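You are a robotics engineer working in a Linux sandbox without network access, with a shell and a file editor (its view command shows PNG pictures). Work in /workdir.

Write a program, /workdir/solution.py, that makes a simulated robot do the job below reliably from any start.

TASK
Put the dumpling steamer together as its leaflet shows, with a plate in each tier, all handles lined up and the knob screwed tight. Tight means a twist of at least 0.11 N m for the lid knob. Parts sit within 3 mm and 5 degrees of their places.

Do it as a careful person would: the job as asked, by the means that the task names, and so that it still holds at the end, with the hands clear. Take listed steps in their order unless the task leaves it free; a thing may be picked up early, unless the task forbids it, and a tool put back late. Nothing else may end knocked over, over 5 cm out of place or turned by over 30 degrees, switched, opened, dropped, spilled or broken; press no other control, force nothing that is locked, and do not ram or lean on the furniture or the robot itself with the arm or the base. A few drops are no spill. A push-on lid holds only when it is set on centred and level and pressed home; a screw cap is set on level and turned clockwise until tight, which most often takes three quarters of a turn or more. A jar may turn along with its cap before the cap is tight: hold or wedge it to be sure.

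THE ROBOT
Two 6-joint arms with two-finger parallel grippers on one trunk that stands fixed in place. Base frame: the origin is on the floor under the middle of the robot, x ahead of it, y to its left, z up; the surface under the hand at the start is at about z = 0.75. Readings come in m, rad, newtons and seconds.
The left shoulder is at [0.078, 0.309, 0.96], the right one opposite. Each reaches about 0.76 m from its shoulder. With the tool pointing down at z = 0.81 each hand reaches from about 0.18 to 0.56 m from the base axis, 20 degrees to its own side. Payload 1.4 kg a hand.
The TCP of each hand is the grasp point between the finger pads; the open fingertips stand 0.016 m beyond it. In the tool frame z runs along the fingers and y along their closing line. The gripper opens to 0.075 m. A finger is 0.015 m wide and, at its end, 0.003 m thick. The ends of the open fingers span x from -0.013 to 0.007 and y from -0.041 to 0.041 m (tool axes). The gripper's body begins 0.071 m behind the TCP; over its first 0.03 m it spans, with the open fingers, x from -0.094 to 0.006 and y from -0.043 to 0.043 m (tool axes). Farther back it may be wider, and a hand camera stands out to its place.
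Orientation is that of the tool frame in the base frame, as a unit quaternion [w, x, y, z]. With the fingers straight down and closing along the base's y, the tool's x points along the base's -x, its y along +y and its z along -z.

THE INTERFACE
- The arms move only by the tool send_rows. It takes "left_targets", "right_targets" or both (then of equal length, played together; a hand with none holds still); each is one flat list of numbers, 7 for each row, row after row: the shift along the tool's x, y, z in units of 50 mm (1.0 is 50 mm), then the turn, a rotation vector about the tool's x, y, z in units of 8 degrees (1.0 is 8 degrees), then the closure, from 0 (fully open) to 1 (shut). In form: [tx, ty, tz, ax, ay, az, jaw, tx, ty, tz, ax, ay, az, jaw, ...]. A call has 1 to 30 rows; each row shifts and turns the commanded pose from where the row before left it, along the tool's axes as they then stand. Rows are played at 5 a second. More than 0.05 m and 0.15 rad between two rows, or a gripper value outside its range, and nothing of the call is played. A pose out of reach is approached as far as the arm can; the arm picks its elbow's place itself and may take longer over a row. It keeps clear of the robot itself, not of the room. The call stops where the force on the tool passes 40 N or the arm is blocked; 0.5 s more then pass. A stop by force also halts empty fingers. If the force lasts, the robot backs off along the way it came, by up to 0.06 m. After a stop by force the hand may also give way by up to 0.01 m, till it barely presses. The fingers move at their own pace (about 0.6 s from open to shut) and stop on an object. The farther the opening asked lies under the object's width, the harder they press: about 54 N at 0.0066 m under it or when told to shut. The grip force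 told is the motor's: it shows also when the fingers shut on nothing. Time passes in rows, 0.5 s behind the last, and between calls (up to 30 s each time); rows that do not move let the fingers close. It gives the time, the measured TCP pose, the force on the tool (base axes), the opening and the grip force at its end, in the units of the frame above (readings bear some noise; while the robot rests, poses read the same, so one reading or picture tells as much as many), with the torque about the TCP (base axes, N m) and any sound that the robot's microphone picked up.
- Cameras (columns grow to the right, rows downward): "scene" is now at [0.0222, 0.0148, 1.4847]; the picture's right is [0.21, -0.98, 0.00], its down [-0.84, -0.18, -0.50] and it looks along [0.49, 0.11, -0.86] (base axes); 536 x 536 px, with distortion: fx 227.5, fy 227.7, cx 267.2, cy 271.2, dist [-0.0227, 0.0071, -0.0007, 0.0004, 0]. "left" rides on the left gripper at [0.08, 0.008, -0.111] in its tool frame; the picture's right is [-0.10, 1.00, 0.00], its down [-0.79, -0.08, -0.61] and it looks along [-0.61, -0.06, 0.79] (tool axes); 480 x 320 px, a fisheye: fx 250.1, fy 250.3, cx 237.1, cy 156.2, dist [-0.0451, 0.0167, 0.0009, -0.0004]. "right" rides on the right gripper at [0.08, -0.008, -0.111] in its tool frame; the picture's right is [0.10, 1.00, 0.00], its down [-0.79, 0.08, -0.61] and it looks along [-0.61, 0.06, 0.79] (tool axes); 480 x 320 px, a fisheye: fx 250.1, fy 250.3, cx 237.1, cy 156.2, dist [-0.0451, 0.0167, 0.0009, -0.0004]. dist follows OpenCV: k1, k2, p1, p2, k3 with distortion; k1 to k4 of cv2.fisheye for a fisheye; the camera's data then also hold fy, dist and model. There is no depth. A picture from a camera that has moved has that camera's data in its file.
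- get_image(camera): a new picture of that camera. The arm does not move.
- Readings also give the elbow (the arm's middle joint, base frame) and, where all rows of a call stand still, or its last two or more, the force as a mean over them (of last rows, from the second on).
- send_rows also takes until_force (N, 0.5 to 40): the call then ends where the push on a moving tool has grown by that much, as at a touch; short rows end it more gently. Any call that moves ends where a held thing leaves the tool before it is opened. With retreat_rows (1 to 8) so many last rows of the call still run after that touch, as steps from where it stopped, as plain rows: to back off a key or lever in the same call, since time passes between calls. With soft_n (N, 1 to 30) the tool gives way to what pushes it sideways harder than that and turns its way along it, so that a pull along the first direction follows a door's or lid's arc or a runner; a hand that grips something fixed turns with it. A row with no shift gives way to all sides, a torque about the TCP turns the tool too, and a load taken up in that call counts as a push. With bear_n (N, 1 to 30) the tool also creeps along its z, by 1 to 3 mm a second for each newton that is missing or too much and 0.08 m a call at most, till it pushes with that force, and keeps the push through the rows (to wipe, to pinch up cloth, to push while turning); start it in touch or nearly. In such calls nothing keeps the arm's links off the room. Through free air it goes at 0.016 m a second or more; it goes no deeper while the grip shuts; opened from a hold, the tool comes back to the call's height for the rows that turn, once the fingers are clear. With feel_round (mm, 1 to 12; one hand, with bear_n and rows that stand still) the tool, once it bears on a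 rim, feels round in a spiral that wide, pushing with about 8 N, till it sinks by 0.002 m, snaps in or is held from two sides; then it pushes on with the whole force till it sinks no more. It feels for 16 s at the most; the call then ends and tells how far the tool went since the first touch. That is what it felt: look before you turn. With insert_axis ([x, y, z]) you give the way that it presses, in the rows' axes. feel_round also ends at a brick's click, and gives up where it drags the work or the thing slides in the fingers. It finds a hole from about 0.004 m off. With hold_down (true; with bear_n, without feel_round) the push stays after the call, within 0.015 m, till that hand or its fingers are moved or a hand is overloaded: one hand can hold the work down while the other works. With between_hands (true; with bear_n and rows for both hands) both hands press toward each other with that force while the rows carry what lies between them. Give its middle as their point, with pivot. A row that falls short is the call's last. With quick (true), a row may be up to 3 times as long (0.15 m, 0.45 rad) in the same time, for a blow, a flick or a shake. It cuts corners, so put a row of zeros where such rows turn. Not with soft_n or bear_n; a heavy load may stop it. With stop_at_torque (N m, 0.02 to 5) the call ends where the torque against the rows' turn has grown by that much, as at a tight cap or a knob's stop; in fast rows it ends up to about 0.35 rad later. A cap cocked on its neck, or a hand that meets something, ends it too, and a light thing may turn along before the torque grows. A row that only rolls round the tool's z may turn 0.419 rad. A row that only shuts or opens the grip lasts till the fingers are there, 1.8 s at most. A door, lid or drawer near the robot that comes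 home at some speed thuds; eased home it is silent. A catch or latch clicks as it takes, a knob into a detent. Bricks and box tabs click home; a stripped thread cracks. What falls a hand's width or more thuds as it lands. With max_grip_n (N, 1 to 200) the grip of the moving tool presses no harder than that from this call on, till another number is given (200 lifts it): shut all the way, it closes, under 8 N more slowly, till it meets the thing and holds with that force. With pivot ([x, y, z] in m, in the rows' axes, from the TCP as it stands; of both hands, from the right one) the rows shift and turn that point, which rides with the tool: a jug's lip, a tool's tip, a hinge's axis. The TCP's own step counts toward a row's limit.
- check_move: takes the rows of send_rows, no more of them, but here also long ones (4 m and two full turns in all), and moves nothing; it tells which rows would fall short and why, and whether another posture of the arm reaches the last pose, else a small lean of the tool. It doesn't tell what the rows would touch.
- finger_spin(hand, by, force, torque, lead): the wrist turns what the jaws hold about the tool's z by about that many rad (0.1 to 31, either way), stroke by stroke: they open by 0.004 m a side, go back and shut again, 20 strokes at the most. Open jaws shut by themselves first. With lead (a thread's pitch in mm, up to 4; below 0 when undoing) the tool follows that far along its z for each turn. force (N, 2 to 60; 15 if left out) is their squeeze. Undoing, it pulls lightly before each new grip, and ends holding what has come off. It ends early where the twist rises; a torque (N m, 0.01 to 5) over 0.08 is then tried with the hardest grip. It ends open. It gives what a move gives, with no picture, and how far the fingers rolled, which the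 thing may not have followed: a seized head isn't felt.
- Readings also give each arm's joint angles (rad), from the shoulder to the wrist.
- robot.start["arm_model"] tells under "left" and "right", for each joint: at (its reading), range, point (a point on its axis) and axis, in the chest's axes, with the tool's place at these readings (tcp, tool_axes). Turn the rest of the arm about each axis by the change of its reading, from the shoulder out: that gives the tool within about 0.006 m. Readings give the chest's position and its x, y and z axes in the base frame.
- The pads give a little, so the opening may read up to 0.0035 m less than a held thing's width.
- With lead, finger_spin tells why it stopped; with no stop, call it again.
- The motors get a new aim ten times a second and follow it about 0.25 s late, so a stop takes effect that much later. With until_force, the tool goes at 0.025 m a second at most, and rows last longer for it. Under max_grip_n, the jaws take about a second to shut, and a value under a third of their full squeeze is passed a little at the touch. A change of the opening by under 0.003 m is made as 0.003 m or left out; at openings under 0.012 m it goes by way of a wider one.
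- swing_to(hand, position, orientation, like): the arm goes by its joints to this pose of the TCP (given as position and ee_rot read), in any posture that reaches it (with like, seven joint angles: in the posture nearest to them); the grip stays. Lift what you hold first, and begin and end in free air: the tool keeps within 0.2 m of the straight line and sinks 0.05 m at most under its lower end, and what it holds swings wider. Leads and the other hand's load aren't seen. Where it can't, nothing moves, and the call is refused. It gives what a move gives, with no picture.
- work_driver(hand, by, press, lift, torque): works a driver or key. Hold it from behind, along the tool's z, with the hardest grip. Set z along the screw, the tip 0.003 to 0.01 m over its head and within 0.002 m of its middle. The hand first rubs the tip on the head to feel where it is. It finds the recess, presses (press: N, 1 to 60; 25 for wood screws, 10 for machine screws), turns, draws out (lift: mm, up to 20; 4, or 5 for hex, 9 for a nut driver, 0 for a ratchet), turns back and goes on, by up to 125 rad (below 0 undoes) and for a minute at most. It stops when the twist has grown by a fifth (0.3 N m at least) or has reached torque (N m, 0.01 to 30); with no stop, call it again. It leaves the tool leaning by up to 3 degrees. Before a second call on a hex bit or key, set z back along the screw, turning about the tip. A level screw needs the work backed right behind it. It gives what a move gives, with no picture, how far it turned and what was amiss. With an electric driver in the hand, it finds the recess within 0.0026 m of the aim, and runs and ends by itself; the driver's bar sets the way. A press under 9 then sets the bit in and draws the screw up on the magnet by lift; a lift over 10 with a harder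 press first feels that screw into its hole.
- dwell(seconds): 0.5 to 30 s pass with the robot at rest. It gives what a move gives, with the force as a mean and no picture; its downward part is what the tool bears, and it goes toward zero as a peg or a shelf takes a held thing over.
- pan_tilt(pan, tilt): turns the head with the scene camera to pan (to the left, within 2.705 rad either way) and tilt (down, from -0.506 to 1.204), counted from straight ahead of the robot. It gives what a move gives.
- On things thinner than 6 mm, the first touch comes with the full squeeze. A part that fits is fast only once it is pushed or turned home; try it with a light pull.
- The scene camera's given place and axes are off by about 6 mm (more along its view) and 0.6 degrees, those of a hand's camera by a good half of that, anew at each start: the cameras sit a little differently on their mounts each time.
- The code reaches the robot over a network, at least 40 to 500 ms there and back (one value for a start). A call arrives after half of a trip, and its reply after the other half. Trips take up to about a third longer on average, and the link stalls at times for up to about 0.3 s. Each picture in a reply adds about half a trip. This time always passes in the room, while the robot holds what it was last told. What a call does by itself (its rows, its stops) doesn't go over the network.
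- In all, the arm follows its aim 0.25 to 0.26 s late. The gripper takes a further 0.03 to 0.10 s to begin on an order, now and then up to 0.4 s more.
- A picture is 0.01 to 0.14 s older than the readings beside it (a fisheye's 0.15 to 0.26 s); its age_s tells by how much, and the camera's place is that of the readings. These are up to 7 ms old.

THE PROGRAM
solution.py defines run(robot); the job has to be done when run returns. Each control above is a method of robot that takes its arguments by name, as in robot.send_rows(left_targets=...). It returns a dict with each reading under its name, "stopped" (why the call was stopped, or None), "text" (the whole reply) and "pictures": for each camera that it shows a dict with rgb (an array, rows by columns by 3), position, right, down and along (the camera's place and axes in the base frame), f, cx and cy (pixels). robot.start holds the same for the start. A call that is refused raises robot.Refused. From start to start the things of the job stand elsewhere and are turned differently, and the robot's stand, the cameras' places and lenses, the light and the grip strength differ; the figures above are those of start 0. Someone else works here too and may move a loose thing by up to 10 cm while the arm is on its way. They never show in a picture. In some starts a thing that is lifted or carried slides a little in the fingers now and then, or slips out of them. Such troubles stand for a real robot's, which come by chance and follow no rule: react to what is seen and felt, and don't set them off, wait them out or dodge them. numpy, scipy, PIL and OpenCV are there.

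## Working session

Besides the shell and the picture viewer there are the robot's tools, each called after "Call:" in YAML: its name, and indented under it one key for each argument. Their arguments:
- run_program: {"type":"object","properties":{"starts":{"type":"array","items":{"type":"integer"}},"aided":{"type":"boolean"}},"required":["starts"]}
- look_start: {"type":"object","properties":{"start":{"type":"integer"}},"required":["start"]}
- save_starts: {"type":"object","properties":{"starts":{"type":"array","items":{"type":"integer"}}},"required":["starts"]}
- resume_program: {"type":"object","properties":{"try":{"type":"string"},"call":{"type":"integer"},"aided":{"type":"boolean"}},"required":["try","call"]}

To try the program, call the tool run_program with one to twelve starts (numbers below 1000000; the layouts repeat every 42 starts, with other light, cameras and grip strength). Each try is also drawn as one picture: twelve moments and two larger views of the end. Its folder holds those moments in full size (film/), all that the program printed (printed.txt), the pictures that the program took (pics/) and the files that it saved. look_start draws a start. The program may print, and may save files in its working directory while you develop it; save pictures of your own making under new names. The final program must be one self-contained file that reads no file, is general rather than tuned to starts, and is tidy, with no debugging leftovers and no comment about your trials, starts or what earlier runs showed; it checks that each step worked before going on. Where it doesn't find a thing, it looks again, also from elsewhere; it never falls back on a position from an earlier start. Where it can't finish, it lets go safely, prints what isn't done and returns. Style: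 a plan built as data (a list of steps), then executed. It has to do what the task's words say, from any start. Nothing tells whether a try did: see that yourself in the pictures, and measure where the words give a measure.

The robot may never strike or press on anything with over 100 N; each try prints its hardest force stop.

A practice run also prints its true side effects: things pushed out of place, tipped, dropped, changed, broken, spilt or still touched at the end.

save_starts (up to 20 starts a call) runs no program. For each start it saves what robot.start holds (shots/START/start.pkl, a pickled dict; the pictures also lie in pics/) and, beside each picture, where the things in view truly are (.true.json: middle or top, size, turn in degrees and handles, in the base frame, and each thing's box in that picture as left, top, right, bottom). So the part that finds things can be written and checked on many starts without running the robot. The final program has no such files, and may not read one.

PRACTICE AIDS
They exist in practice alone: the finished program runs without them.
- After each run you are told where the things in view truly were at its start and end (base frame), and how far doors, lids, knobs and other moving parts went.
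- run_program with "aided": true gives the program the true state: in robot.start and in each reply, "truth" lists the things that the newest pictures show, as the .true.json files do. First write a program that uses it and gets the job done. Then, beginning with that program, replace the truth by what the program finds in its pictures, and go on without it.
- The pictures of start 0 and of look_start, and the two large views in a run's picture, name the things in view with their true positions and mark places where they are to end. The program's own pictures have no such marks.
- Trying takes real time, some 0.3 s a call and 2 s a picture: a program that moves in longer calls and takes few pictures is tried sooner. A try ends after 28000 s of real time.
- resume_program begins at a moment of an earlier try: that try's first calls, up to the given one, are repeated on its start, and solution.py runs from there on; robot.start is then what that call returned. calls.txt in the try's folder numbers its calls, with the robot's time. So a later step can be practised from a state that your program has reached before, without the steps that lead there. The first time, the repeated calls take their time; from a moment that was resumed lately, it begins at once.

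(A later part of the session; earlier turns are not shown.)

```bash
cd /workdir; cat src/f_hand.py src/k_handles.py; grep -n "def pressing" -A14 src/*.py; grep -n "^TWIST\|^PRESS\|^STRIDE\|^THREAD\|^STIFF\|^HANDLE" src/*.py
```

```text
# ---------------------------------------------------------------- a hand and its camera

MOUNT = {'right': frame([.0804, -.0079, -.1106], rot([-.53357, -.48381, 1.41545]))}
MOUNT['left'] = np.diag([1., -1, 1, 1]) @ MOUNT['right'] @ np.diag([-1., 1, 1, 1])
FOUND = {'pot': .25, 'tier': .25, 'plate': .25, 'lid': .25, 'knob': .25}
SURE = {'pot': .4, 'tier': .45, 'plate': .45, 'lid': .45, 'knob': .45}
FRICTION = np.array([2.5, 6, 4.5, 4, 3.5, 3]) * 1e-3    # how far each joint stays behind its order (rad)
SLOW = dict(step=4 * MM, turn=1.5 * DEG)


class Trouble(Exception):
    """Something did not work out; the step may be tried again."""


class Hand:
    """An arm with its gripper and camera. Its true tool frame T is the reading, corrected by the nearest looks."""

    def __init__(self, robot, side, readings):
        self.robot, self.side, self.readings = robot, side, readings
        self.mount, self.errors = MOUNT[side], []
        self.aim, self.lag, self.opening = self.read, np.zeros(6), OPEN
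        self.load = self.grip = None
        self.trail, self.bumped = [self.read], False

    def reading(self, name):
        return self.readings[f'{self.side}_{name}']

    @property
    def read(self):
        return frame(self.reading('position'), Rotation.from_quat(np.roll(self.reading('ee_rot'), -1)).as_matrix())

    @property
    def T(self):
        return self.true(self.read)

    @property
    def width(self):
        return self.reading('gripper_width')

    @property
    def balls(self):
        own = hand_balls(round(self.width / MM))
        arm = np.vstack([forearm(self.side, self.T), along_arm(self.side, self.T, np.linspace(0, 1, 5), 0)])
        return np.vstack([np.c_[apply(self.T, own[:, :3]), own[:, 3]], np.c_[arm, [ARM_RADIUS] * len(arm)]])

    def swing(self, read):
        return rot(UP * -SIGN[self.side] * joints(self.side, read)[0])

    def error_at(self, read):
        """The shift and the turn from a reading to the true tool frame."""
        if not self.errors:
            return np.zeros((2, 3))
        weights = [(span(read, T) + 1e-4) ** -4 for T, _ in self.errors]
        return np.average([error for _, error in self.errors], 0, weights) @ self.swing(read).T

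    def true(self, read):
        shift, turn = self.error_at(read)
        return frame(read[:3, 3] + shift, rot(turn) @ read[:3, :3])

    def as_read(self, T):
        read = T
        for _ in range(3):
            shift, turn = self.error_at(read)
            read = frame(T[:3, 3] - shift, rot(-turn) @ T[:3, :3])
        return read

    def carry_load(self):
        if self.load:
            self.load.T = self.T @ inverse(self.grip)

    def play(self, steps, **options):
        """Sends steps (frames, each relative to the one before) as rows."""
        rows = [[*D[:3, 3] / .05, *rotvec(D[:3, :3]) / (8 * DEG), 1 - self.opening / OPEN] for D in steps]
        for k in range(0, len(rows), 30):
            self.readings.update(self.robot.send_rows(**{self.side + '_targets': np.ravel(rows[k:k + 30]).tolist()}, **options))
            if self.load and self.width < WIDTH[self.load.kind] / 3:
                self.load = None
            self.carry_load()
            if 'leant on' in self.readings['text'] and not self.bumped:
                self.bumped = True
                raise Trouble(f'the {self.side} arm touches something')
            if self.readings['stopped']:
                self.aim, self.lag = self.read, np.zeros(6)
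                raise Trouble(f'the {self.side} hand {self.readings["stopped"]}')

    def move(self, way, step=.035, turn=6 * DEG, onward=False, **options):
        """Takes the tool through these frames. With `onward` it goes on from its last aim, as it must when in touch."""
        frames = sweep([self.aim if onward else self.read, *map(self.as_read, way)], step, turn)
        angles, orders = joints(self.side, frames), []
        for T, q, change in zip(frames, angles, np.diff(angles, axis=0, prepend=angles[:1])):
            self.lag = np.clip(self.lag + 4 * change, -FRICTION, FRICTION)
            orders.append(T @ inverse(tool_at(self.side, q)) @ tool_at(self.side, q + self.lag))
        self.trail, self.aim = frames, frames[-1]
        self.play([inverse(A) @ B for A, B in zip(orders, orders[1:])] + [np.eye(4)], **options)

    def reach(self, goal, within, tries=4):
        """Brings the tool to a frame nearby, in free air, making up for what the soft joints leave out."""
        for _ in range(tries):
            distance, angle = gap(self.T, goal)
            if miss(self.T, goal) < within and angle < 1.5 * DEG:
                break
            short = .3 * (self.T - goal)[:3, 3] * (distance < 5 * MM)
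            self.move([shifted(goal, short)], step=.012, turn=4 * DEG)

    def creep(self, p):
        """Shifts the tool sideways to a point, against whatever it drags along."""
        for _ in range(4):
            lack = (p - self.T[:3, 3]) * [1, 1, 0]
            if np.linalg.norm(lack) > .6 * MM:
                self.move([shifted(self.true(self.aim), lack)], step=3 * MM, onward=True)

    def retrace(self):
        """Goes back the way it came, after the arm has touched something."""
        reached = np.argmin([span(self.read, T) for T in self.trail])
        self.move([self.true(T) for T in self.trail[reached::-1]])
        self.bumped = False

    def set_jaws(self, opening, force=200):
        self.opening = opening
        self.play([np.eye(4)], max_grip_n=force)

    def take(self, part, force):
        self.set_jaws(0, force)
        if self.width < WIDTH[part.kind] / 3:
            raise Trouble(f'the {self.side} hand has missed the {part.kind}')
        self.load, self.grip = part, inverse(part.T) @ self.T

    def let_go(self, opening):
        self.load = self.grip = None
        self.set_jaws(opening)

    def picture(self):
        return View(self.robot.get_image(camera=self.side)['pictures'][self.side])

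    def calibrate(self):
        """Finds how the camera sits on the hand, from the open fingers in its picture."""
        view, fingers = self.picture(), [Part('fingers', np.eye(4))]
        view.T, view.sigma = self.mount, spread_of(4, 4, .4, .4)
        refine([view], [(fingers, FIXED)], (10, 8, 6, 4, 3, 2, 1.5, 1, 1))
        self.mount = view.T
        return quality(support(view, fingers)[0]) > .3

    def view(self):
        """A new picture with the hand and its load left out. It also finds how the load now sits in the fingers."""
        view = self.picture()
        view.T = self.T @ self.mount
        view.blank_all(self.T, (*finger_pieces(self.width), BODY, RACK), 2)
        if self.load:
            self.find_load(view)
            view.blank_all(self.load.T, self.load.shape.pieces, 2)
        view.pivot, view.sigma = inverse(self.mount)[:3, 3], spread_of(7, 5, 2, 2)
        return view

    def find_load(self, view):
        camera = view.T
        view.sigma = spread_of(.1, .1, 1, 1)
        for reach, leans in ((0, ()), (7 * DEG, ring(10 * DEG, 0, 6))):
            self.carry_load()
            score = locate(view, [self.load], spread_of(2, 2, 3, 3), (), reach, leans)
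            grip, view.T = inverse(self.load.T) @ view.T @ inverse(self.mount), camera
            if score > SURE[self.load.kind]:
                break
        if score < FOUND[self.load.kind]:
            raise Trouble(f'the {self.load.kind} is not in the {self.side} hand')
        self.grip = grip
        self.carry_load()

    def trust(self, view):
        """Takes a fitted view's camera as the truth about where the hand is."""
        read, true = self.read, view.T @ inverse(self.mount)
        error = np.array([(true - read)[:3, 3], rotvec(true[:3, :3] @ read[:3, :3].T)]) @ self.swing(read)
        self.errors = [known for known in self.errors if span(known[0], read) > .08] + [(read, error)]
        self.carry_load()
    # ------------------------------------------------------------ lining up the parts by their handles

    def surround(self):
        """Brings both hands where their cameras see the whole stack, from two sides."""
        pot, more = self.stack[0], np.arange(-20, 21, 10) * DEG
        for hand in sorted(self.hands.values(), key=lambda hand: apart(hand.T, pot.T)):
            outs = right_side(pot) - {'right': 20, 'left': 110}[hand.side] * DEG - more
            frames = np.array([tool(pot.p + heading(out) * .19 + UP * .28, out + np.pi, 35 * DEG) for out in outs])
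            self.stand_by(hand, frames[np.argmin(strain(hand.side, frames) + np.abs(more))])
        return self.hands.values()

    def read_stack(self, views):
        """Finds in both hands' views how each part of the stack is shifted and turned."""
        pot, *upper = self.handled
        for part in self.handled:
            part.T = best_turn(views, part, [other for other in self.handled if other is not part])
        heights = [part.p[2] for part in self.stack]
        groups = [([pot], spread_of(0, 0, 0, 3))]
        groups += [([part] + self.stack[len(KIT) - 1:] * (part.kind == 'lid'), spread_of(3, 3, .1, 5)) for part in upper]
        for spreads in ((3, 2, 1.5), (1.5, 1, 1)):
            refine(views, groups, spreads)
        for hand, view in zip(self.hands.values(), views):
            hand.trust(view)
        for part, z in zip(self.stack, heights):
            part.T = level([*part.p[:2], z], yaw_of(part.T))

    def lean_from(self, part, views):
        """How far a part and all that rests on it lean against the parts below."""
        count, cameras = self.stack.index(part), [view.T for view in views]
        upper = [Part(riding.kind, riding.T) for riding in self.stack[count:]]
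        refine(views, [(self.stack[:count], FIXED), (upper, spread_of(5, 6, 8, 4))], (4, 3, 2, 1.5, 1, 1))
        for view, T in zip(views, cameras):
            view.T = T
        return tilt_of(upper[0].T)

    def inspect(self):
        """Checks that the stack is seated, and measures it. From afar the fit puts the upper parts a little too far away."""
        views = [self.look(hand, self.stack, reach=9 * DEG) for hand in self.surround()]
        if max(self.lean_from(part, views) for part in self.handled[1:]) > 3 * DEG:
            raise Trouble('a part rides on the rim below it')
        self.read_stack(views)
        nearer = unit(sum(view.T[:3, 3] - self.stack[0].p for view in views) * [1, 1, 0])
        for part in self.stack[1:]:
            part.T = shifted(part.T, .6 * MM * nearer)

    def hold(self, part, opening=0):
        """Closes the right hand's fingers round a part's handle. With the top tier's handle they also take the lid's."""
        hand = self.hands['right']
        self.travel(hand, handle_grip(part, .05))
        self.look(hand, self.stack)
        hand.reach(handle_grip(part, .028), 2 * MM)
        hand.move([handle_grip(part, .012), handle_grip(part)], **SLOW, until_force=20)
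        for _ in range(3):
            self.look(hand, self.stack, reach=0)
            if miss(hand.T, handle_grip(part)) < 1.3 * MM:
                break
            hand.reach(handle_grip(part), 1 * MM)
        hand.set_jaws(opening, 40)
        if abs(hand.width - HANDLE) > 4.5 * MM:
            raise Trouble(f'the right hand has missed the handle of the {part.kind}')
        return hand

    def unhold(self):
        hand = self.hands['right']
        hand.set_jaws(OPEN)
        hand.move([hand.T @ frame(UP * -.05)], step=.01)

    def align(self, part, other):
        """Brings a part, with all that rests on it, into line with another one."""
        hand = self.hold(part)
        for _ in range(4):
            shift, turn = (other.p - part.p) * [1, 1, 0], UP * -twist_of(part, other)
            if np.linalg.norm(shift) < .7 * MM and abs(turn[2]) < 1 * DEG:
                break
            hand.move([shifted(turned(hand.true(hand.aim), turn, part.p), shift)], step=2 * MM, turn=1.5 * DEG, onward=True, until_force=30)
            for riding in self.stack[self.stack.index(part):][::-1]:
                riding.T = shifted(turned(riding.T, turn, part.p), shift)
            self.read_stack([self.look(each, self.stack, reach=0) for each in self.hands.values()])
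            x, y, _ = hand.T[:3, 3] - part.p
            part.T = level(part.p, np.arctan2(y, x))
        self.unhold()

    def line_up(self, turn=2 * DEG, play=np.inf):
        """Aligns the parts whose handles are more than `turn` off the pot's, or that are more than `play` off its middle."""
        for slack in np.linspace(0, 1, 9):
            self.inspect()
            pot, *upper = self.handled
            wrong = [(part, pot) for part in upper
                     if abs(twist_of(part, pot)) > turn + 1.5 * slack * DEG or apart(part.T, pot.T) > play + slack * MM]
            if not wrong:
                return
            if upper[-1].kind == 'lid' and abs(twist_of(*upper[-2:])) > 5 * DEG:
                wrong = [upper[:-3:-1]]
            self.align(*wrong[0])
        raise Trouble('the parts do not line up')
src/e_arm.py:61:def pressing(side, T, force):
src/e_arm.py-62-    """The order that makes the soft arm push with this force while something holds its tool at T."""
src/e_arm.py-63-    q = joints(side, T)
src/e_arm.py-64-    levers = np.array([(tool_at(side, q + step) - tool_at(side, q))[:3, 3] for step in np.eye(6) * MM]) / MM
src/e_arm.py-65-    return tool_at(side, q + levers @ force / STIFFNESS)
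src/e_arm.py-66-
src/e_arm.py-67-
src/e_arm.py-68-def joint_room(side, T):
src/e_arm.py-69-    """For tool frames: the least room (rad) that any joint has left; a nearly straight elbow counts double."""
src/e_arm.py-70-    q = joints(side, T)
src/e_arm.py-71-    return np.minimum(np.minimum(q - JOINT_LOW, JOINT_HIGH - q).min(-1), (q[..., 2] - CRANK - .3) / 2)
src/e_arm.py-72-
src/e_arm.py-73-
src/e_arm.py-74-def along_arm(side, T, upper, fore):
src/e_arm.py-75-    """For tool frames: the points that lie these shares along the upper arm and along the forearm."""
src/e_arm.py:8:STIFFNESS = np.array([80, 80, 80, 40, 10, 10])    # N m for each rad that a joint stays behind its order
src/h_job.py:9:THREAD = 4 * 2 * np.pi    # how far the knob turns on its stud
src/h_job.py:10:STRIDE = 10 * DEG         # between the grips along a stroke
src/h_job.py:11:TWIST = .25               # N m that end a stroke; the knob counts as tight from 0.11
src/h_job.py:12:PRESS = 18                # N that keep the parts from sliding on each other while the knob is tightened
src/h_job.py:13:HANDLE = 35.5 * MM        # from end to end of a handle
```

```bash
cd /workdir; grep -n " c6[12][0-9] \| c69[0-9] \| c70[0-3] \| c7[23][0-9] " runs/052_start49/trace.txt | cut -c1-250 | head -120
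```

```text
209:1139.8 c610 left reach<stroke n1 to [457 101 996] off [ 0.1 -0.4 -0.3] 0.3 F [-2.6  2.0 -1.0] Tz -0.04 
210:1141.9 c611 left jaws 0 -> 30.7 21.5
211:1143.2 c612 left creep<stroke n1 to [456 101 996] off [ 3.5 -1.3 -0.3] 0.5 F [ 3.7 -0.9  0.9] Tz -0.06 
212:1144.3 c613 left creep<stroke n1 to [453 103 997] off [ 4.1 -1.2  0.5] 1.0 F [ 4.2 -2.2  0.3] Tz -0.08 
213:1144.3 c613   CREEP [452.8 102.4] [453.4 102.5] t(0,-1) p(0,-1) t(0,-1) p(0,-1) t(-2,-1) p(-2,-2) l(-3,0) k(-4,0) pot [0.458, 0.112]
214:1145.4 c614 left stroke<screw_knob n1 to [454 103 996] off [1.5 0.4 1.7] 0.6 F [-1.2  0.8  0.4] Tz 0.03 
215:1151.9 c615 left stroke<screw_knob n11 to [459 111 994] off [ 1.8 -0.2  0.5] 1.1 F [-0.9 -0.4 -0.4] Tz 0.07 
216:1151.9 c615 STROKE 107 False
217:1153.0 c616 left jaws 54 -> 53.9 0.1
218:1158.3 c617 left screw_knob<attempt n11 to [457 100 997] off [-0.1 -1.0  0.8] 0.1 F [-8.2  6.6 -4.3] Tz -0.04 
219:1158.3 c618   pic21 look<read_knob<screw_knob q 0.71 (55+88) moved 1.5 0.6 knob err [ 6.2 -7.0 -1.1] yaw 0.0 tilt 0.0/0 [0.5s]
220:1158.3 c618     bias [  3.1 -10.4   3.4] [-0.1 -1.2 -0.1]
221:1158.3 c618     bias [  3.1 -10.4   3.1] [ 0.0 -1.4 -0.1]
222:1158.3 c618 KNOB 31.5 screwed 1180 TRUE knob z 33 rel yaw 108 lid [0.456, 0.111, 0.958] yaw 97.0 tilt 0
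223:1160.2 c619 left reach<stroke n1 to [458 101 997] off [1.0 0.4 0.2] 0.4 F [-1.4  0.4  0.1] Tz -0.03 
224:1161.2 c620 left reach<stroke n1 to [457 102 995] off [-0.5  0.8 -1.9] 0.3 F [-0.4  0.5 -1.2] Tz -0.04 
225:1163.3 c621 left jaws 0 -> 30.9 21.8
226:1164.4 c622 left creep<stroke n1 to [455 101 996] off [ 0.4 -0.6 -0.4] 0.5 F [ 4.2 -2.0  1.9] Tz -0.02 
227:1165.5 c623 left creep<stroke n1 to [456 102 996] off [ 1.9 -0.9 -0.1] 0.5 F [ 2.9 -2.8  1.2] Tz 0.00 
228:1166.6 c624 left creep<stroke n1 to [454 101 996] off [ 1.6 -1.7 -0.4] 0.5 F [ 3.9 -2.1  0.2] Tz 0.01 
229:1167.8 c625 left creep<stroke n1 to [454 103 997] off [ 1.4 -0.9  0.1] 0.7 F [ 4.4 -1.3  1.3] Tz 0.00 
230:1167.8 c625   CREEP [454.1 102.2] [453.9 103.0] t(0,-1) p(0,-1) t(0,-1) p(0,-1) t(-2,-1) p(-2,-2) l(-3,0) k(-4,0) pot [0.458, 0.112]
231:1168.9 c626 left stroke<screw_knob n1 to [454 103 996] off [ 0.7 -0.1  2.5] 0.7 F [-1.4  1.1  0.7] Tz 0.07 
232:1171.3 c627   TEXT ['stops so far: 1, the hardest at 40 N', 'stopped in row 8 (left hand): the force on the tool passed its limit at 40 N (the readings are from after the stop); the commanded pose is now the measured one']
233:1171.3 c627 TROUBLE the left hand stopped in row 8 (left hand): the force on the tool passed its limit at 40 N (the readings are from after the stop); the commanded pose is now the measured one play<move<stroke
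234:1172.3 c628   TEXT ['stops so far: 1, the hardest at 40 N']
235:1172.3 c628 left jaws 51 -> 50.8 0.0
236:1174.0 c629   TEXT ['stops so far: 1, the hardest at 40 N']
237:1174.0 c629 left recover<attempt n1 to [ 435  109 1030] off [0.8 0.9 0.3] 0.4 F [ 0.6  1.4 -1.3] Tz -0.01 
376:1297.3 c690   pic34 look<read_knob<screw_knob q 0.74 (56+84) moved 1.3 0.3 knob err [-0.7 -8.5 -0.8] yaw 0.0 tilt 0.0/0 [0.5s]
377:1297.3 c690     bias [ -3.4 -11.2   3.2] [-0.3 -1.0 -3.8]
378:1297.3 c690     bias [ -3.3 -11.2   2.8] [-0.1 -1.2 -3.7]
379:1297.3 c690 KNOB 30.8 screwed 1397 TRUE knob z 32 rel yaw 217 lid [0.457, 0.112, 0.958] yaw 98.0 tilt 0
380:1299.3 c691   TEXT ['stops so far: 1, the hardest at 40 N']
381:1299.3 c691 left reach<stroke n1 to [450 100 994] off [-0.1  0.3 -0.9] 0.4 F [ 3.2 -1.1  0.9] Tz -0.05 
382:1300.4 c692   TEXT ['stops so far: 1, the hardest at 40 N']
383:1300.4 c692 left reach<stroke n1 to [451 100 995] off [-0.3 -0.1 -0.2] 0.4 F [ 2.8 -2.1 -0.1] Tz 0.05 
384:1302.4 c693   TEXT ['stops so far: 1, the hardest at 40 N']
385:1302.4 c693 left jaws 0 -> 30.7 21.3
386:1303.7 c694   TEXT ['stops so far: 1, the hardest at 40 N']
387:1303.7 c694 left creep<stroke n1 to [450 102 997] off [-1.0 -0.2  1.5] 0.5 F [-6.5  3.3 -0.5] Tz 0.08 
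388:1304.8 c695   TEXT ['stops so far: 1, the hardest at 40 N']
389:1304.8 c695 left creep<stroke n1 to [451 102 997] off [-0.8 -0.7  1.7] 0.6 F [ 1.8 -1.7  0.7] Tz -0.01 
390:1304.8 c695   CREEP [450.4 102.6] [450.5 102.1] t(1,-1) p(1,0) t(1,-1) p(0,0) t(0,-1) p(0,1) l(-1,0) k(-1,0) pot [0.458, 0.112]
391:1307.9 c696   TEXT ['stops so far: 1, the hardest at 40 N']
392:1307.9 c696 left stroke<screw_knob n1 to [449 101 993] off [20.3 -0.2 57.3] 11.5 F [-6.1  1.3 17.1] Tz 0.28 
393:1318.2 c697   TEXT ['stops so far: 1, the hardest at 40 N']
394:1329.0 c698   TEXT ['stops so far: 1, the hardest at 40 N']
395:1337.0 c699   TEXT ['stops so far: 1, the hardest at 40 N']
396:1337.0 c699 left stroke<screw_knob n11 to [470 113 985] off [ 28.2 -12.2  50.3] 12.1 F [-6.5  0.9 11.1] Tz 0.81 
397:1339.3 c700   TEXT ['stops so far: 1, the hardest at 40 N']
398:1339.3 c700 left stroke<screw_knob n1 to [470 112 989] off [15.3  1.3 -5.2] 3.9 F [ 3.0  0.0 -0.8] Tz 0.38 
399:1339.3 c700 STROKE 105 False
400:1340.4 c701   TEXT ['stops so far: 1, the hardest at 40 N']
401:1340.4 c701 left jaws 54 -> 54.0 0.1
402:1345.7 c702   TEXT ['stops so far: 1, the hardest at 40 N']
403:1345.7 c702 left screw_knob<attempt n11 to [ 445   99 1001] off [-6.1 -1.8  5.5] 1.4 F [-2.4  1.5 -1.0] Tz -0.04 
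404:1345.7 c703   pic35 look<read_knob<screw_knob q 0.57 (53+81) moved 12.1 0.1 knob err [-11.7 -12.5  -1.2] yaw 0.0 tilt 0.0/0 [0.5s]
405:1345.7 c703     bias [-14.7 -14.9   3.1] [-0.2 -1.1 -3.7]
406:1345.7 c703     bias [-14.8 -14.9   3.2] [-0.2 -1.1 -3.7]
407:1345.7 c703 KNOB 30.9 screwed 1502 TRUE knob z 32 rel yaw 203 lid [0.468, 0.116, 0.958] yaw 87.0 tilt 0
444:1373.6 c720   TEXT ['stops so far: 1, the hardest at 40 N']
445:1373.6 c720 left creep<stroke n1 to [444 100 997] off [13.4  2.9  1.4] 3.0 F [-1.1  4.4 -2.6] Tz 0.03 
446:1375.1 c721   TEXT ['stops so far: 1, the hardest at 40 N']
447:1375.1 c721 left creep<stroke n1 to [442 100 998] off [17.1  4.3  2.6] 4.2 F [5.6 0.2 1.0] Tz 0.03 
448:1376.4 c722   TEXT ['stops so far: 1, the hardest at 40 N']
449:1376.4 c722 left creep<stroke n1 to [440 100 999] off [18.9  5.6  3.1] 4.8 F [6.5 0.1 0.6] Tz 0.07 
450:1376.4 c722   CREEP [438.3  98.5] [440.2  99.7] t(1,0) p(0,0) t(0,0) p(-1,0) t(-1,0) p(0,1) l(-4,-1) k(-6,-1) pot [0.466, 0.117]
451:1379.3 c723   TEXT ['stops so far: 1, the hardest at 40 N']
452:1379.3 c723 left stroke<screw_knob n1 to [444 101 991] off [27.1  2.2 53.4] 12.5 F [-3.4  1.4 15.1] Tz 0.32 
453:1383.1 c724   TEXT ['stops so far: 1, the hardest at 40 N', 'stopped in row 8 (left hand): the torque grew by the amount asked; the commanded pose is now the measured one']
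454:1383.1 c724 TROUBLE the left hand stopped in row 8 (left hand): the torque grew by the amount asked; the commanded pose is now the measured one play<move<stroke
455:1383.1 c724 STROKE 6 True
456:1384.8 c725   TEXT ['stops so far: 1, the hardest at 40 N']
457:1384.8 c725 left creep<screw_knob n1 to [447 100 993] off [8.5 1.7 0.3] 1.5 F [ 5.4 -1.1  0.4] Tz 0.04 
458:1386.3 c726   TEXT ['stops so far: 1, the hardest at 40 N']
459:1386.3 c726 left creep<screw_knob n1 to [443 101 994] off [12.8  3.9  1.3] 3.1 F [ 4.9 -0.1  1.6] Tz 0.14 
460:1387.7 c727   TEXT ['stops so far: 1, the hardest at 40 N']
461:1387.7 c727 left creep<screw_knob n1 to [441 101 995] off [15.1  6.1  2.3] 3.9 F [ 8.4 -2.3  1.2] Tz 0.15 
462:1389.0 c728   TEXT ['stops so far: 1, the hardest at 40 N']
463:1389.0 c728 left creep<screw_knob n1 to [440 100 995] off [16.9  7.9  2.3] 4.2 F [4.7 1.2 0.0] Tz 0.08 
464:1389.0 c728   CREEP [438.3  98.5] [440.2 100.2] t(1,0) p(0,0) t(0,0) p(-1,0) t(-2,0) p(-1,1) l(-4,0) k(-6,-1) pot [0.466, 0.117]
465:1390.1 c729   TEXT ['stops so far: 1, the hardest at 40 N']
466:1390.1 c729 left jaws 54 -> 53.6 0.1
467:1392.4 c730   TEXT ['stops so far: 1, the hardest at 40 N']
468:1392.4 c730 left screw_knob<attempt n2 to [ 409   88 1040] off [-2.8 -0.5 -0.6] 1.2 F [-1.7  2.2 -2.2] Tz -0.05 
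469:1393.5 c731   TEXT ['stops so far: 1, the hardest at 40 N']
470:1393.5 c731 right jaws 75 -> 75.0 0.0
471:1395.5 c732   TEXT ['stops so far: 1, the hardest at 40 N']
472:1395.5 c732 right unhold<screw_knob n1 to [464 -29 951] off [ 2.2 -0.3 -2.5] 0.6 F [ 0.1 -0.5 -1.6] Tz 0.00 
473:1395.5 c732 DONE screw the knob tight
474:1395.5 c732 STEP inspect
475:1396.6 c733   TEXT ['stops so far: 1, the hardest at 40 N']
476:1396.6 c733 left jaws 75 -> 74.5 0.0
477:1399.0 c734   TEXT ['stops so far: 1, the hardest at 40 N']
478:1399.0 c734 left travel<stand_by n1 to [ 273  152 1030] off [-0.9 -1.7  0.2] 0.4 F [ 3.8 -1.9  4.0] Tz 0.12 
479:1401.3 c735   TEXT ['stops so far: 1, the hardest at 40 N']
480:1401.3 c735 right travel<stand_by n1 to [ 409  -79 1030] off [-0.1 -1.2 -0.2] 0.7 F [ 0.5  1.0 -0.3] Tz 0.07 
481:1401.3 c736   pic37 look<inspect<attempt q 0.44 (356+129) moved 9.2 6.9 knob err [ -5.7 -13.5  -1.2] yaw 0.0 tilt 0.0/0 [2.0s]
482:1401.3 c736 TROUBLE the left camera does not find the knob where it is expected look<inspect<attempt
483:1404.5 c737   TEXT ['stops so far: 1, the hardest at 40 N']
484:1404.5 c737 left jaws 75 -> 74.5 0.1
485:1406.2 c738   TEXT ['stops so far: 1, the hardest at 40 N']
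486:1406.2 c738 left recover<attempt n1 to [ 253  160 1063] off [2.2 1.7 0.0] 0.4 F [ 1.2  1.5 -1.9] Tz -0.06 
487:1407.1 c739   TEXT ['stops so far: 1, the hardest at 40 N']
488:1407.1 c739 right jaws 75 -> 75.0 0.1
```

```bash
cd /workdir; for r in runs/051_*; do echo == $r; grep "KNOB" $r/trace.txt | head -2 | tail -1 | cut -c1-200;  grep "STROKE \|KNOB\|TROUBLE" $r/trace.txt | tail -9 | cut -c1-130; done
```

```text
== runs/051_start110
 474.3 c284 TROUBLE the tier does not sit in its place add<attempt<attempt
 555.4 c324 TROUBLE the tier does not sit in its place add<attempt<attempt
 635.8 c364 TROUBLE the tier does not sit in its place add<attempt<attempt
 716.3 c406 TROUBLE the tier does not sit in its place add<attempt<attempt
 820.5 c460 TROUBLE the tier does not go into its place add<attempt<attempt
== runs/051_start44
 926.6 c497 KNOB 34.7 screwed 0 TRUE knob z 36 rel yaw 149 lid [0.427, 0.059, 0.958] yaw -91.0 tilt 0
1225.4 c600 STROKE 108 False
1231.8 c603 KNOB 31.1 screwed 1312 TRUE knob z 32 rel yaw 272 lid [0.427, 0.056, 0.958] yaw -91.0 tilt 0
1271.2 c610 STROKE 109 False
1277.6 c613 KNOB 30.7 screwed 1420 TRUE knob z 32 rel yaw 163 lid [0.427, 0.056, 0.958] yaw -91.0 tilt 0
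1292.1 c618 TROUBLE the left hand stopped in row 14 (left hand): the torque grew by the amount asked; the commanded pose is now th
1292.1 c618 STROKE 15 True
1294.9 c621 KNOB 30.5 screwed 1436 TRUE knob z 32 rel yaw 149 lid [0.429, 0.056, 0.958] yaw -92.0 tilt 0
1304.5 c626 TROUBLE the left hand stopped in row 3 (left hand): the torque grew by the amount asked; the commanded pose is now the
1304.5 c626 STROKE 2 True
== runs/051_start47
 894.5 c491 KNOB 35.0 screwed 0 TRUE knob z 36 rel yaw 293 lid [0.48, 0.114, 0.958] yaw -94.0 tilt 0
1187.1 c592 STROKE 109 False
1193.5 c595 KNOB 31.0 screwed 1320 TRUE knob z 32 rel yaw 43 lid [0.481, 0.113, 0.958] yaw -95.0 tilt 0
1233.0 c602 STROKE 109 False
1239.4 c605 KNOB 30.7 screwed 1429 TRUE knob z 32 rel yaw 294 lid [0.48, 0.113, 0.958] yaw -95.0 tilt 0
1249.1 c608 TROUBLE the left hand stopped in row 9 (left hand): the torque grew by the amount asked; the commanded pose is now the
1249.1 c608 STROKE 8 True
1251.5 c611 KNOB 30.7 screwed 1437 TRUE knob z 32 rel yaw 293 lid [0.484, 0.113, 0.958] yaw -98.0 tilt 0
1260.7 c616 TROUBLE the left hand stopped in row 3 (left hand): the torque grew by the amount asked; the commanded pose is now the
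1260.7 c616 STROKE 1 True
== runs/051_start49
 904.4 c492 KNOB 34.5 screwed 0 TRUE knob z 36 rel yaw 203 lid [0.462, 0.11, 0.958] yaw 102.0 tilt 0
1208.1 c594 STROKE 110 False
1214.5 c597 KNOB 31.2 screwed 1313 TRUE knob z 32 rel yaw 326 lid [0.462, 0.11, 0.958] yaw 102.0 tilt 0
1252.4 c605 STROKE 109 False
1258.7 c608 KNOB 30.9 screwed 1422 TRUE knob z 32 rel yaw 216 lid [0.462, 0.11, 0.958] yaw 102.0 tilt 0
1272.0 c612 TROUBLE the left hand stopped in row 16 (left hand): the torque grew by the amount asked; the commanded pose is now th
1272.0 c612 STROKE 16 True
1274.7 c615 KNOB 30.9 screwed 1438 TRUE knob z 32 rel yaw 204 lid [0.465, 0.11, 0.958] yaw 98.0 tilt 0
1283.0 c619 TROUBLE the left hand stopped in row 3 (left hand): the torque grew by the amount asked; the commanded pose is now the
1283.0 c619 STROKE 1 True
== runs/051_start55
 858.4 c479 KNOB 34.8 screwed 0 TRUE knob z 36 rel yaw 152 lid [0.369, 0.102, 0.958] yaw -92.0 tilt 0
1106.1 c566 STROKE 122 False
1113.0 c569 KNOB 31.3 screwed 1207 TRUE knob z 33 rel yaw 19 lid [0.368, 0.102, 0.958] yaw -89.0 tilt 0
1129.3 c573 STROKE 122 False
1136.2 c576 KNOB 31.0 screwed 1328 TRUE knob z 32 rel yaw 257 lid [0.368, 0.102, 0.958] yaw -89.0 tilt 0
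1176.0 c583 TROUBLE the left hand stopped in row 28 (left hand): the torque grew by the amount asked; the commanded pose is now th
1176.0 c583 STROKE 105 True
1182.1 c586 KNOB 30.7 screwed 1434 TRUE knob z 32 rel yaw 151 lid [0.368, 0.102, 0.958] yaw -89.0 tilt 0
1190.2 c590 TROUBLE the left hand stopped in row 6 (left hand): the torque grew by the amount asked; the commanded pose is now the
1190.2 c590 STROKE 3 True
== runs/051_start60
 918.1 c488 KNOB 34.7 screwed 0 TRUE knob z 36 rel yaw 116 lid [0.429, 0.157, 0.958] yaw -92.0 tilt 0
1207.3 c583 STROKE 119 False
1214.2 c586 KNOB 31.0 screwed 1315 TRUE knob z 32 rel yaw 243 lid [0.428, 0.154, 0.958] yaw -92.0 tilt 0
1255.9 c594 STROKE 119 False
1263.0 c597 KNOB 30.6 screwed 1434 TRUE knob z 32 rel yaw 127 lid [0.43, 0.153, 0.958] yaw -94.0 tilt 0
1272.4 c602 TROUBLE the left hand stopped in row 3 (left hand): the torque grew by the amount asked; the commanded pose is now the
1272.4 c602 STROKE 1 True
1274.6 c605 KNOB 30.7 screwed 1435 TRUE knob z 32 rel yaw 125 lid [0.429, 0.155, 0.958] yaw -93.0 tilt 0
1283.7 c610 TROUBLE the left hand stopped in row 3 (left hand): the torque grew by the amount asked; the commanded pose is now the
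1283.7 c610 STROKE 1 True
== runs/051_start64
 842.1 c516 KNOB 34.5 screwed 0 TRUE knob z 36 rel yaw 175 lid [0.527, 0.069, 0.958] yaw -91.0 tilt 0
1436.7 c826 KNOB 30.6 screwed 1385 TRUE knob z 32 rel yaw 197 lid [0.528, 0.061, 0.958] yaw -90.0 tilt 0
1454.8 c831 TROUBLE the left hand stopped in row 25 (left hand): the torque grew by the amount asked; the commanded pose is now th
1454.8 c831 STROKE 28 True
1457.8 c834 KNOB 30.5 screwed 1413 TRUE knob z 32 rel yaw 175 lid [0.529, 0.061, 0.958] yaw -90.0 tilt 0
1470.5 c839 TROUBLE the left hand stopped in row 12 (left hand): the torque grew by the amount asked; the commanded pose is now th
1470.5 c839 STROKE 11 True
1472.8 c842 KNOB 30.6 screwed 1424 TRUE knob z 32 rel yaw 176 lid [0.532, 0.062, 0.958] yaw -94.0 tilt 0
1482.0 c847 TROUBLE the left hand stopped in row 4 (left hand): the torque grew by the amount asked; the commanded pose is now the
1482.0 c847 STROKE 1 True
== runs/051_start70
 914.7 c483 KNOB 35.0 screwed 0 TRUE knob z 36 rel yaw 357 lid [0.427, 0.119, 0.958] yaw -89.0 tilt 0
1210.9 c586 STROKE 109 False
1217.4 c589 KNOB 31.2 screwed 1310 TRUE knob z 32 rel yaw 122 lid [0.426, 0.118, 0.958] yaw -89.0 tilt 0
1252.3 c597 STROKE 109 False
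1258.8 c600 KNOB 30.9 screwed 1419 TRUE knob z 32 rel yaw 13 lid [0.427, 0.117, 0.958] yaw -89.0 tilt 0
1268.1 c605 TROUBLE the left hand stopped in row 3 (left hand): the torque grew by the amount asked; the commanded pose is now the
1268.1 c605 STROKE 2 True
1270.4 c608 KNOB 30.7 screwed 1421 TRUE knob z 32 rel yaw 11 lid [0.427, 0.118, 0.958] yaw -89.0 tilt 0
1279.0 c612 TROUBLE the left hand stopped in row 4 (left hand): the torque grew by the amount asked; the commanded pose is now the
1279.0 c612 STROKE 4 True
== runs/051_start71
 930.1 c505 KNOB 34.7 screwed 0 TRUE knob z 36 rel yaw 60 lid [0.525, 0.116, 0.958] yaw -93.0 tilt 0
1412.1 c711 STROKE 59 False
1416.6 c714 KNOB 31.0 screwed 1359 TRUE knob z 32 rel yaw 143 lid [0.528, 0.109, 0.958] yaw -95.0 tilt 0
1444.8 c720 STROKE 59 False
1449.3 c723 KNOB 31.0 screwed 1418 TRUE knob z 32 rel yaw 83 lid [0.528, 0.109, 0.958] yaw -94.0 tilt 0
1472.7 c729 TROUBLE the left hand stopped in row 8 (left hand): the torque grew by the amount asked; the commanded pose is now the
1472.7 c729 STROKE 43 True
1476.6 c732 KNOB 30.9 screwed 1460 TRUE knob z 32 rel yaw 59 lid [0.53, 0.11, 0.958] yaw -96.0 tilt 0
1487.3 c737 TROUBLE the left hand stopped in row 4 (left hand): the torque grew by the amount asked; the commanded pose is now the
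1487.3 c737 STROKE 2 True
== runs/051_start75
 971.4 c508 KNOB 34.1 screwed 0 TRUE knob z 36 rel yaw 137 lid [0.355, 0.101, 0.958] yaw -87.0 tilt 0
1337.2 c636 KNOB 30.8 screwed 1419 TRUE knob z 32 rel yaw 157 lid [0.356, 0.102, 0.958] yaw -88.0 tilt 0
1348.6 c641 TROUBLE the left hand stopped in row 8 (left hand): the torque grew by the amount asked; the commanded pose is now the
1348.6 c641 STROKE 8 True
1351.2 c644 KNOB 30.7 screwed 1427 TRUE knob z 32 rel yaw 148 lid [0.356, 0.102, 0.958] yaw -87.0 tilt 0
1361.9 c648 TROUBLE the left hand stopped in row 8 (left hand): the torque grew by the amount asked; the commanded pose is now the
1361.9 c648 STROKE 8 True
1364.5 c651 KNOB 30.6 screwed 1435 TRUE knob z 32 rel yaw 140 lid [0.355, 0.101, 0.958] yaw -86.0 tilt 0
1373.6 c656 TROUBLE the left hand stopped in row 3 (left hand): the torque grew by the amount asked; the commanded pose is now the
1373.6 c656 STROKE 1 True
== runs/051_start77
 926.4 c502 KNOB 34.4 screwed 0 TRUE knob z 36 rel yaw 28 lid [0.429, 0.121, 0.958] yaw -89.0 tilt 0
1232.0 c607 STROKE 109 False
1238.9 c610 KNOB 31.1 screwed 1310 TRUE knob z 32 rel yaw 160 lid [0.43, 0.118, 0.958] yaw -89.0 tilt 0
1277.3 c617 STROKE 109 False
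1283.8 c620 KNOB 30.8 screwed 1419 TRUE knob z 32 rel yaw 51 lid [0.43, 0.118, 0.958] yaw -89.0 tilt 0
1291.3 c623 TROUBLE the left hand stopped in row 3 (left hand): the torque grew by the amount asked; the commanded pose is now the
1291.3 c623 STROKE 2 True
1293.6 c626 KNOB 30.8 screwed 1421 TRUE knob z 32 rel yaw 49 lid [0.43, 0.118, 0.958] yaw -89.0 tilt 0
1301.8 c630 TROUBLE the left hand stopped in row 3 (left hand): the torque grew by the amount asked; the commanded pose is now the
1301.8 c630 STROKE 1 True
== runs/051_start78
 908.4 c520 KNOB 34.7 screwed 0 TRUE knob z 36 rel yaw 348 lid [0.532, 0.169, 0.958] yaw -91.0 tilt 0
1300.1 c684 STROKE 70 False
1304.9 c687 KNOB 31.0 screwed 1328 TRUE knob z 32 rel yaw 76 lid [0.534, 0.168, 0.958] yaw -91.0 tilt 0
1333.9 c693 STROKE 70 False
1339.0 c696 KNOB 31.0 screwed 1398 TRUE knob z 32 rel yaw 5 lid [0.533, 0.168, 0.958] yaw -91.0 tilt 0
1353.4 c701 TROUBLE the left hand stopped in row 14 (left hand): the torque grew by the amount asked; the commanded pose is now th
1353.4 c701 STROKE 15 True
1356.1 c704 KNOB 30.7 screwed 1413 TRUE knob z 32 rel yaw 349 lid [0.534, 0.169, 0.958] yaw -91.0 tilt 0
1364.5 c708 TROUBLE the left hand stopped in row 3 (left hand): the torque grew by the amount asked; the commanded pose is now the
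1364.5 c708 STROKE 2 True
```

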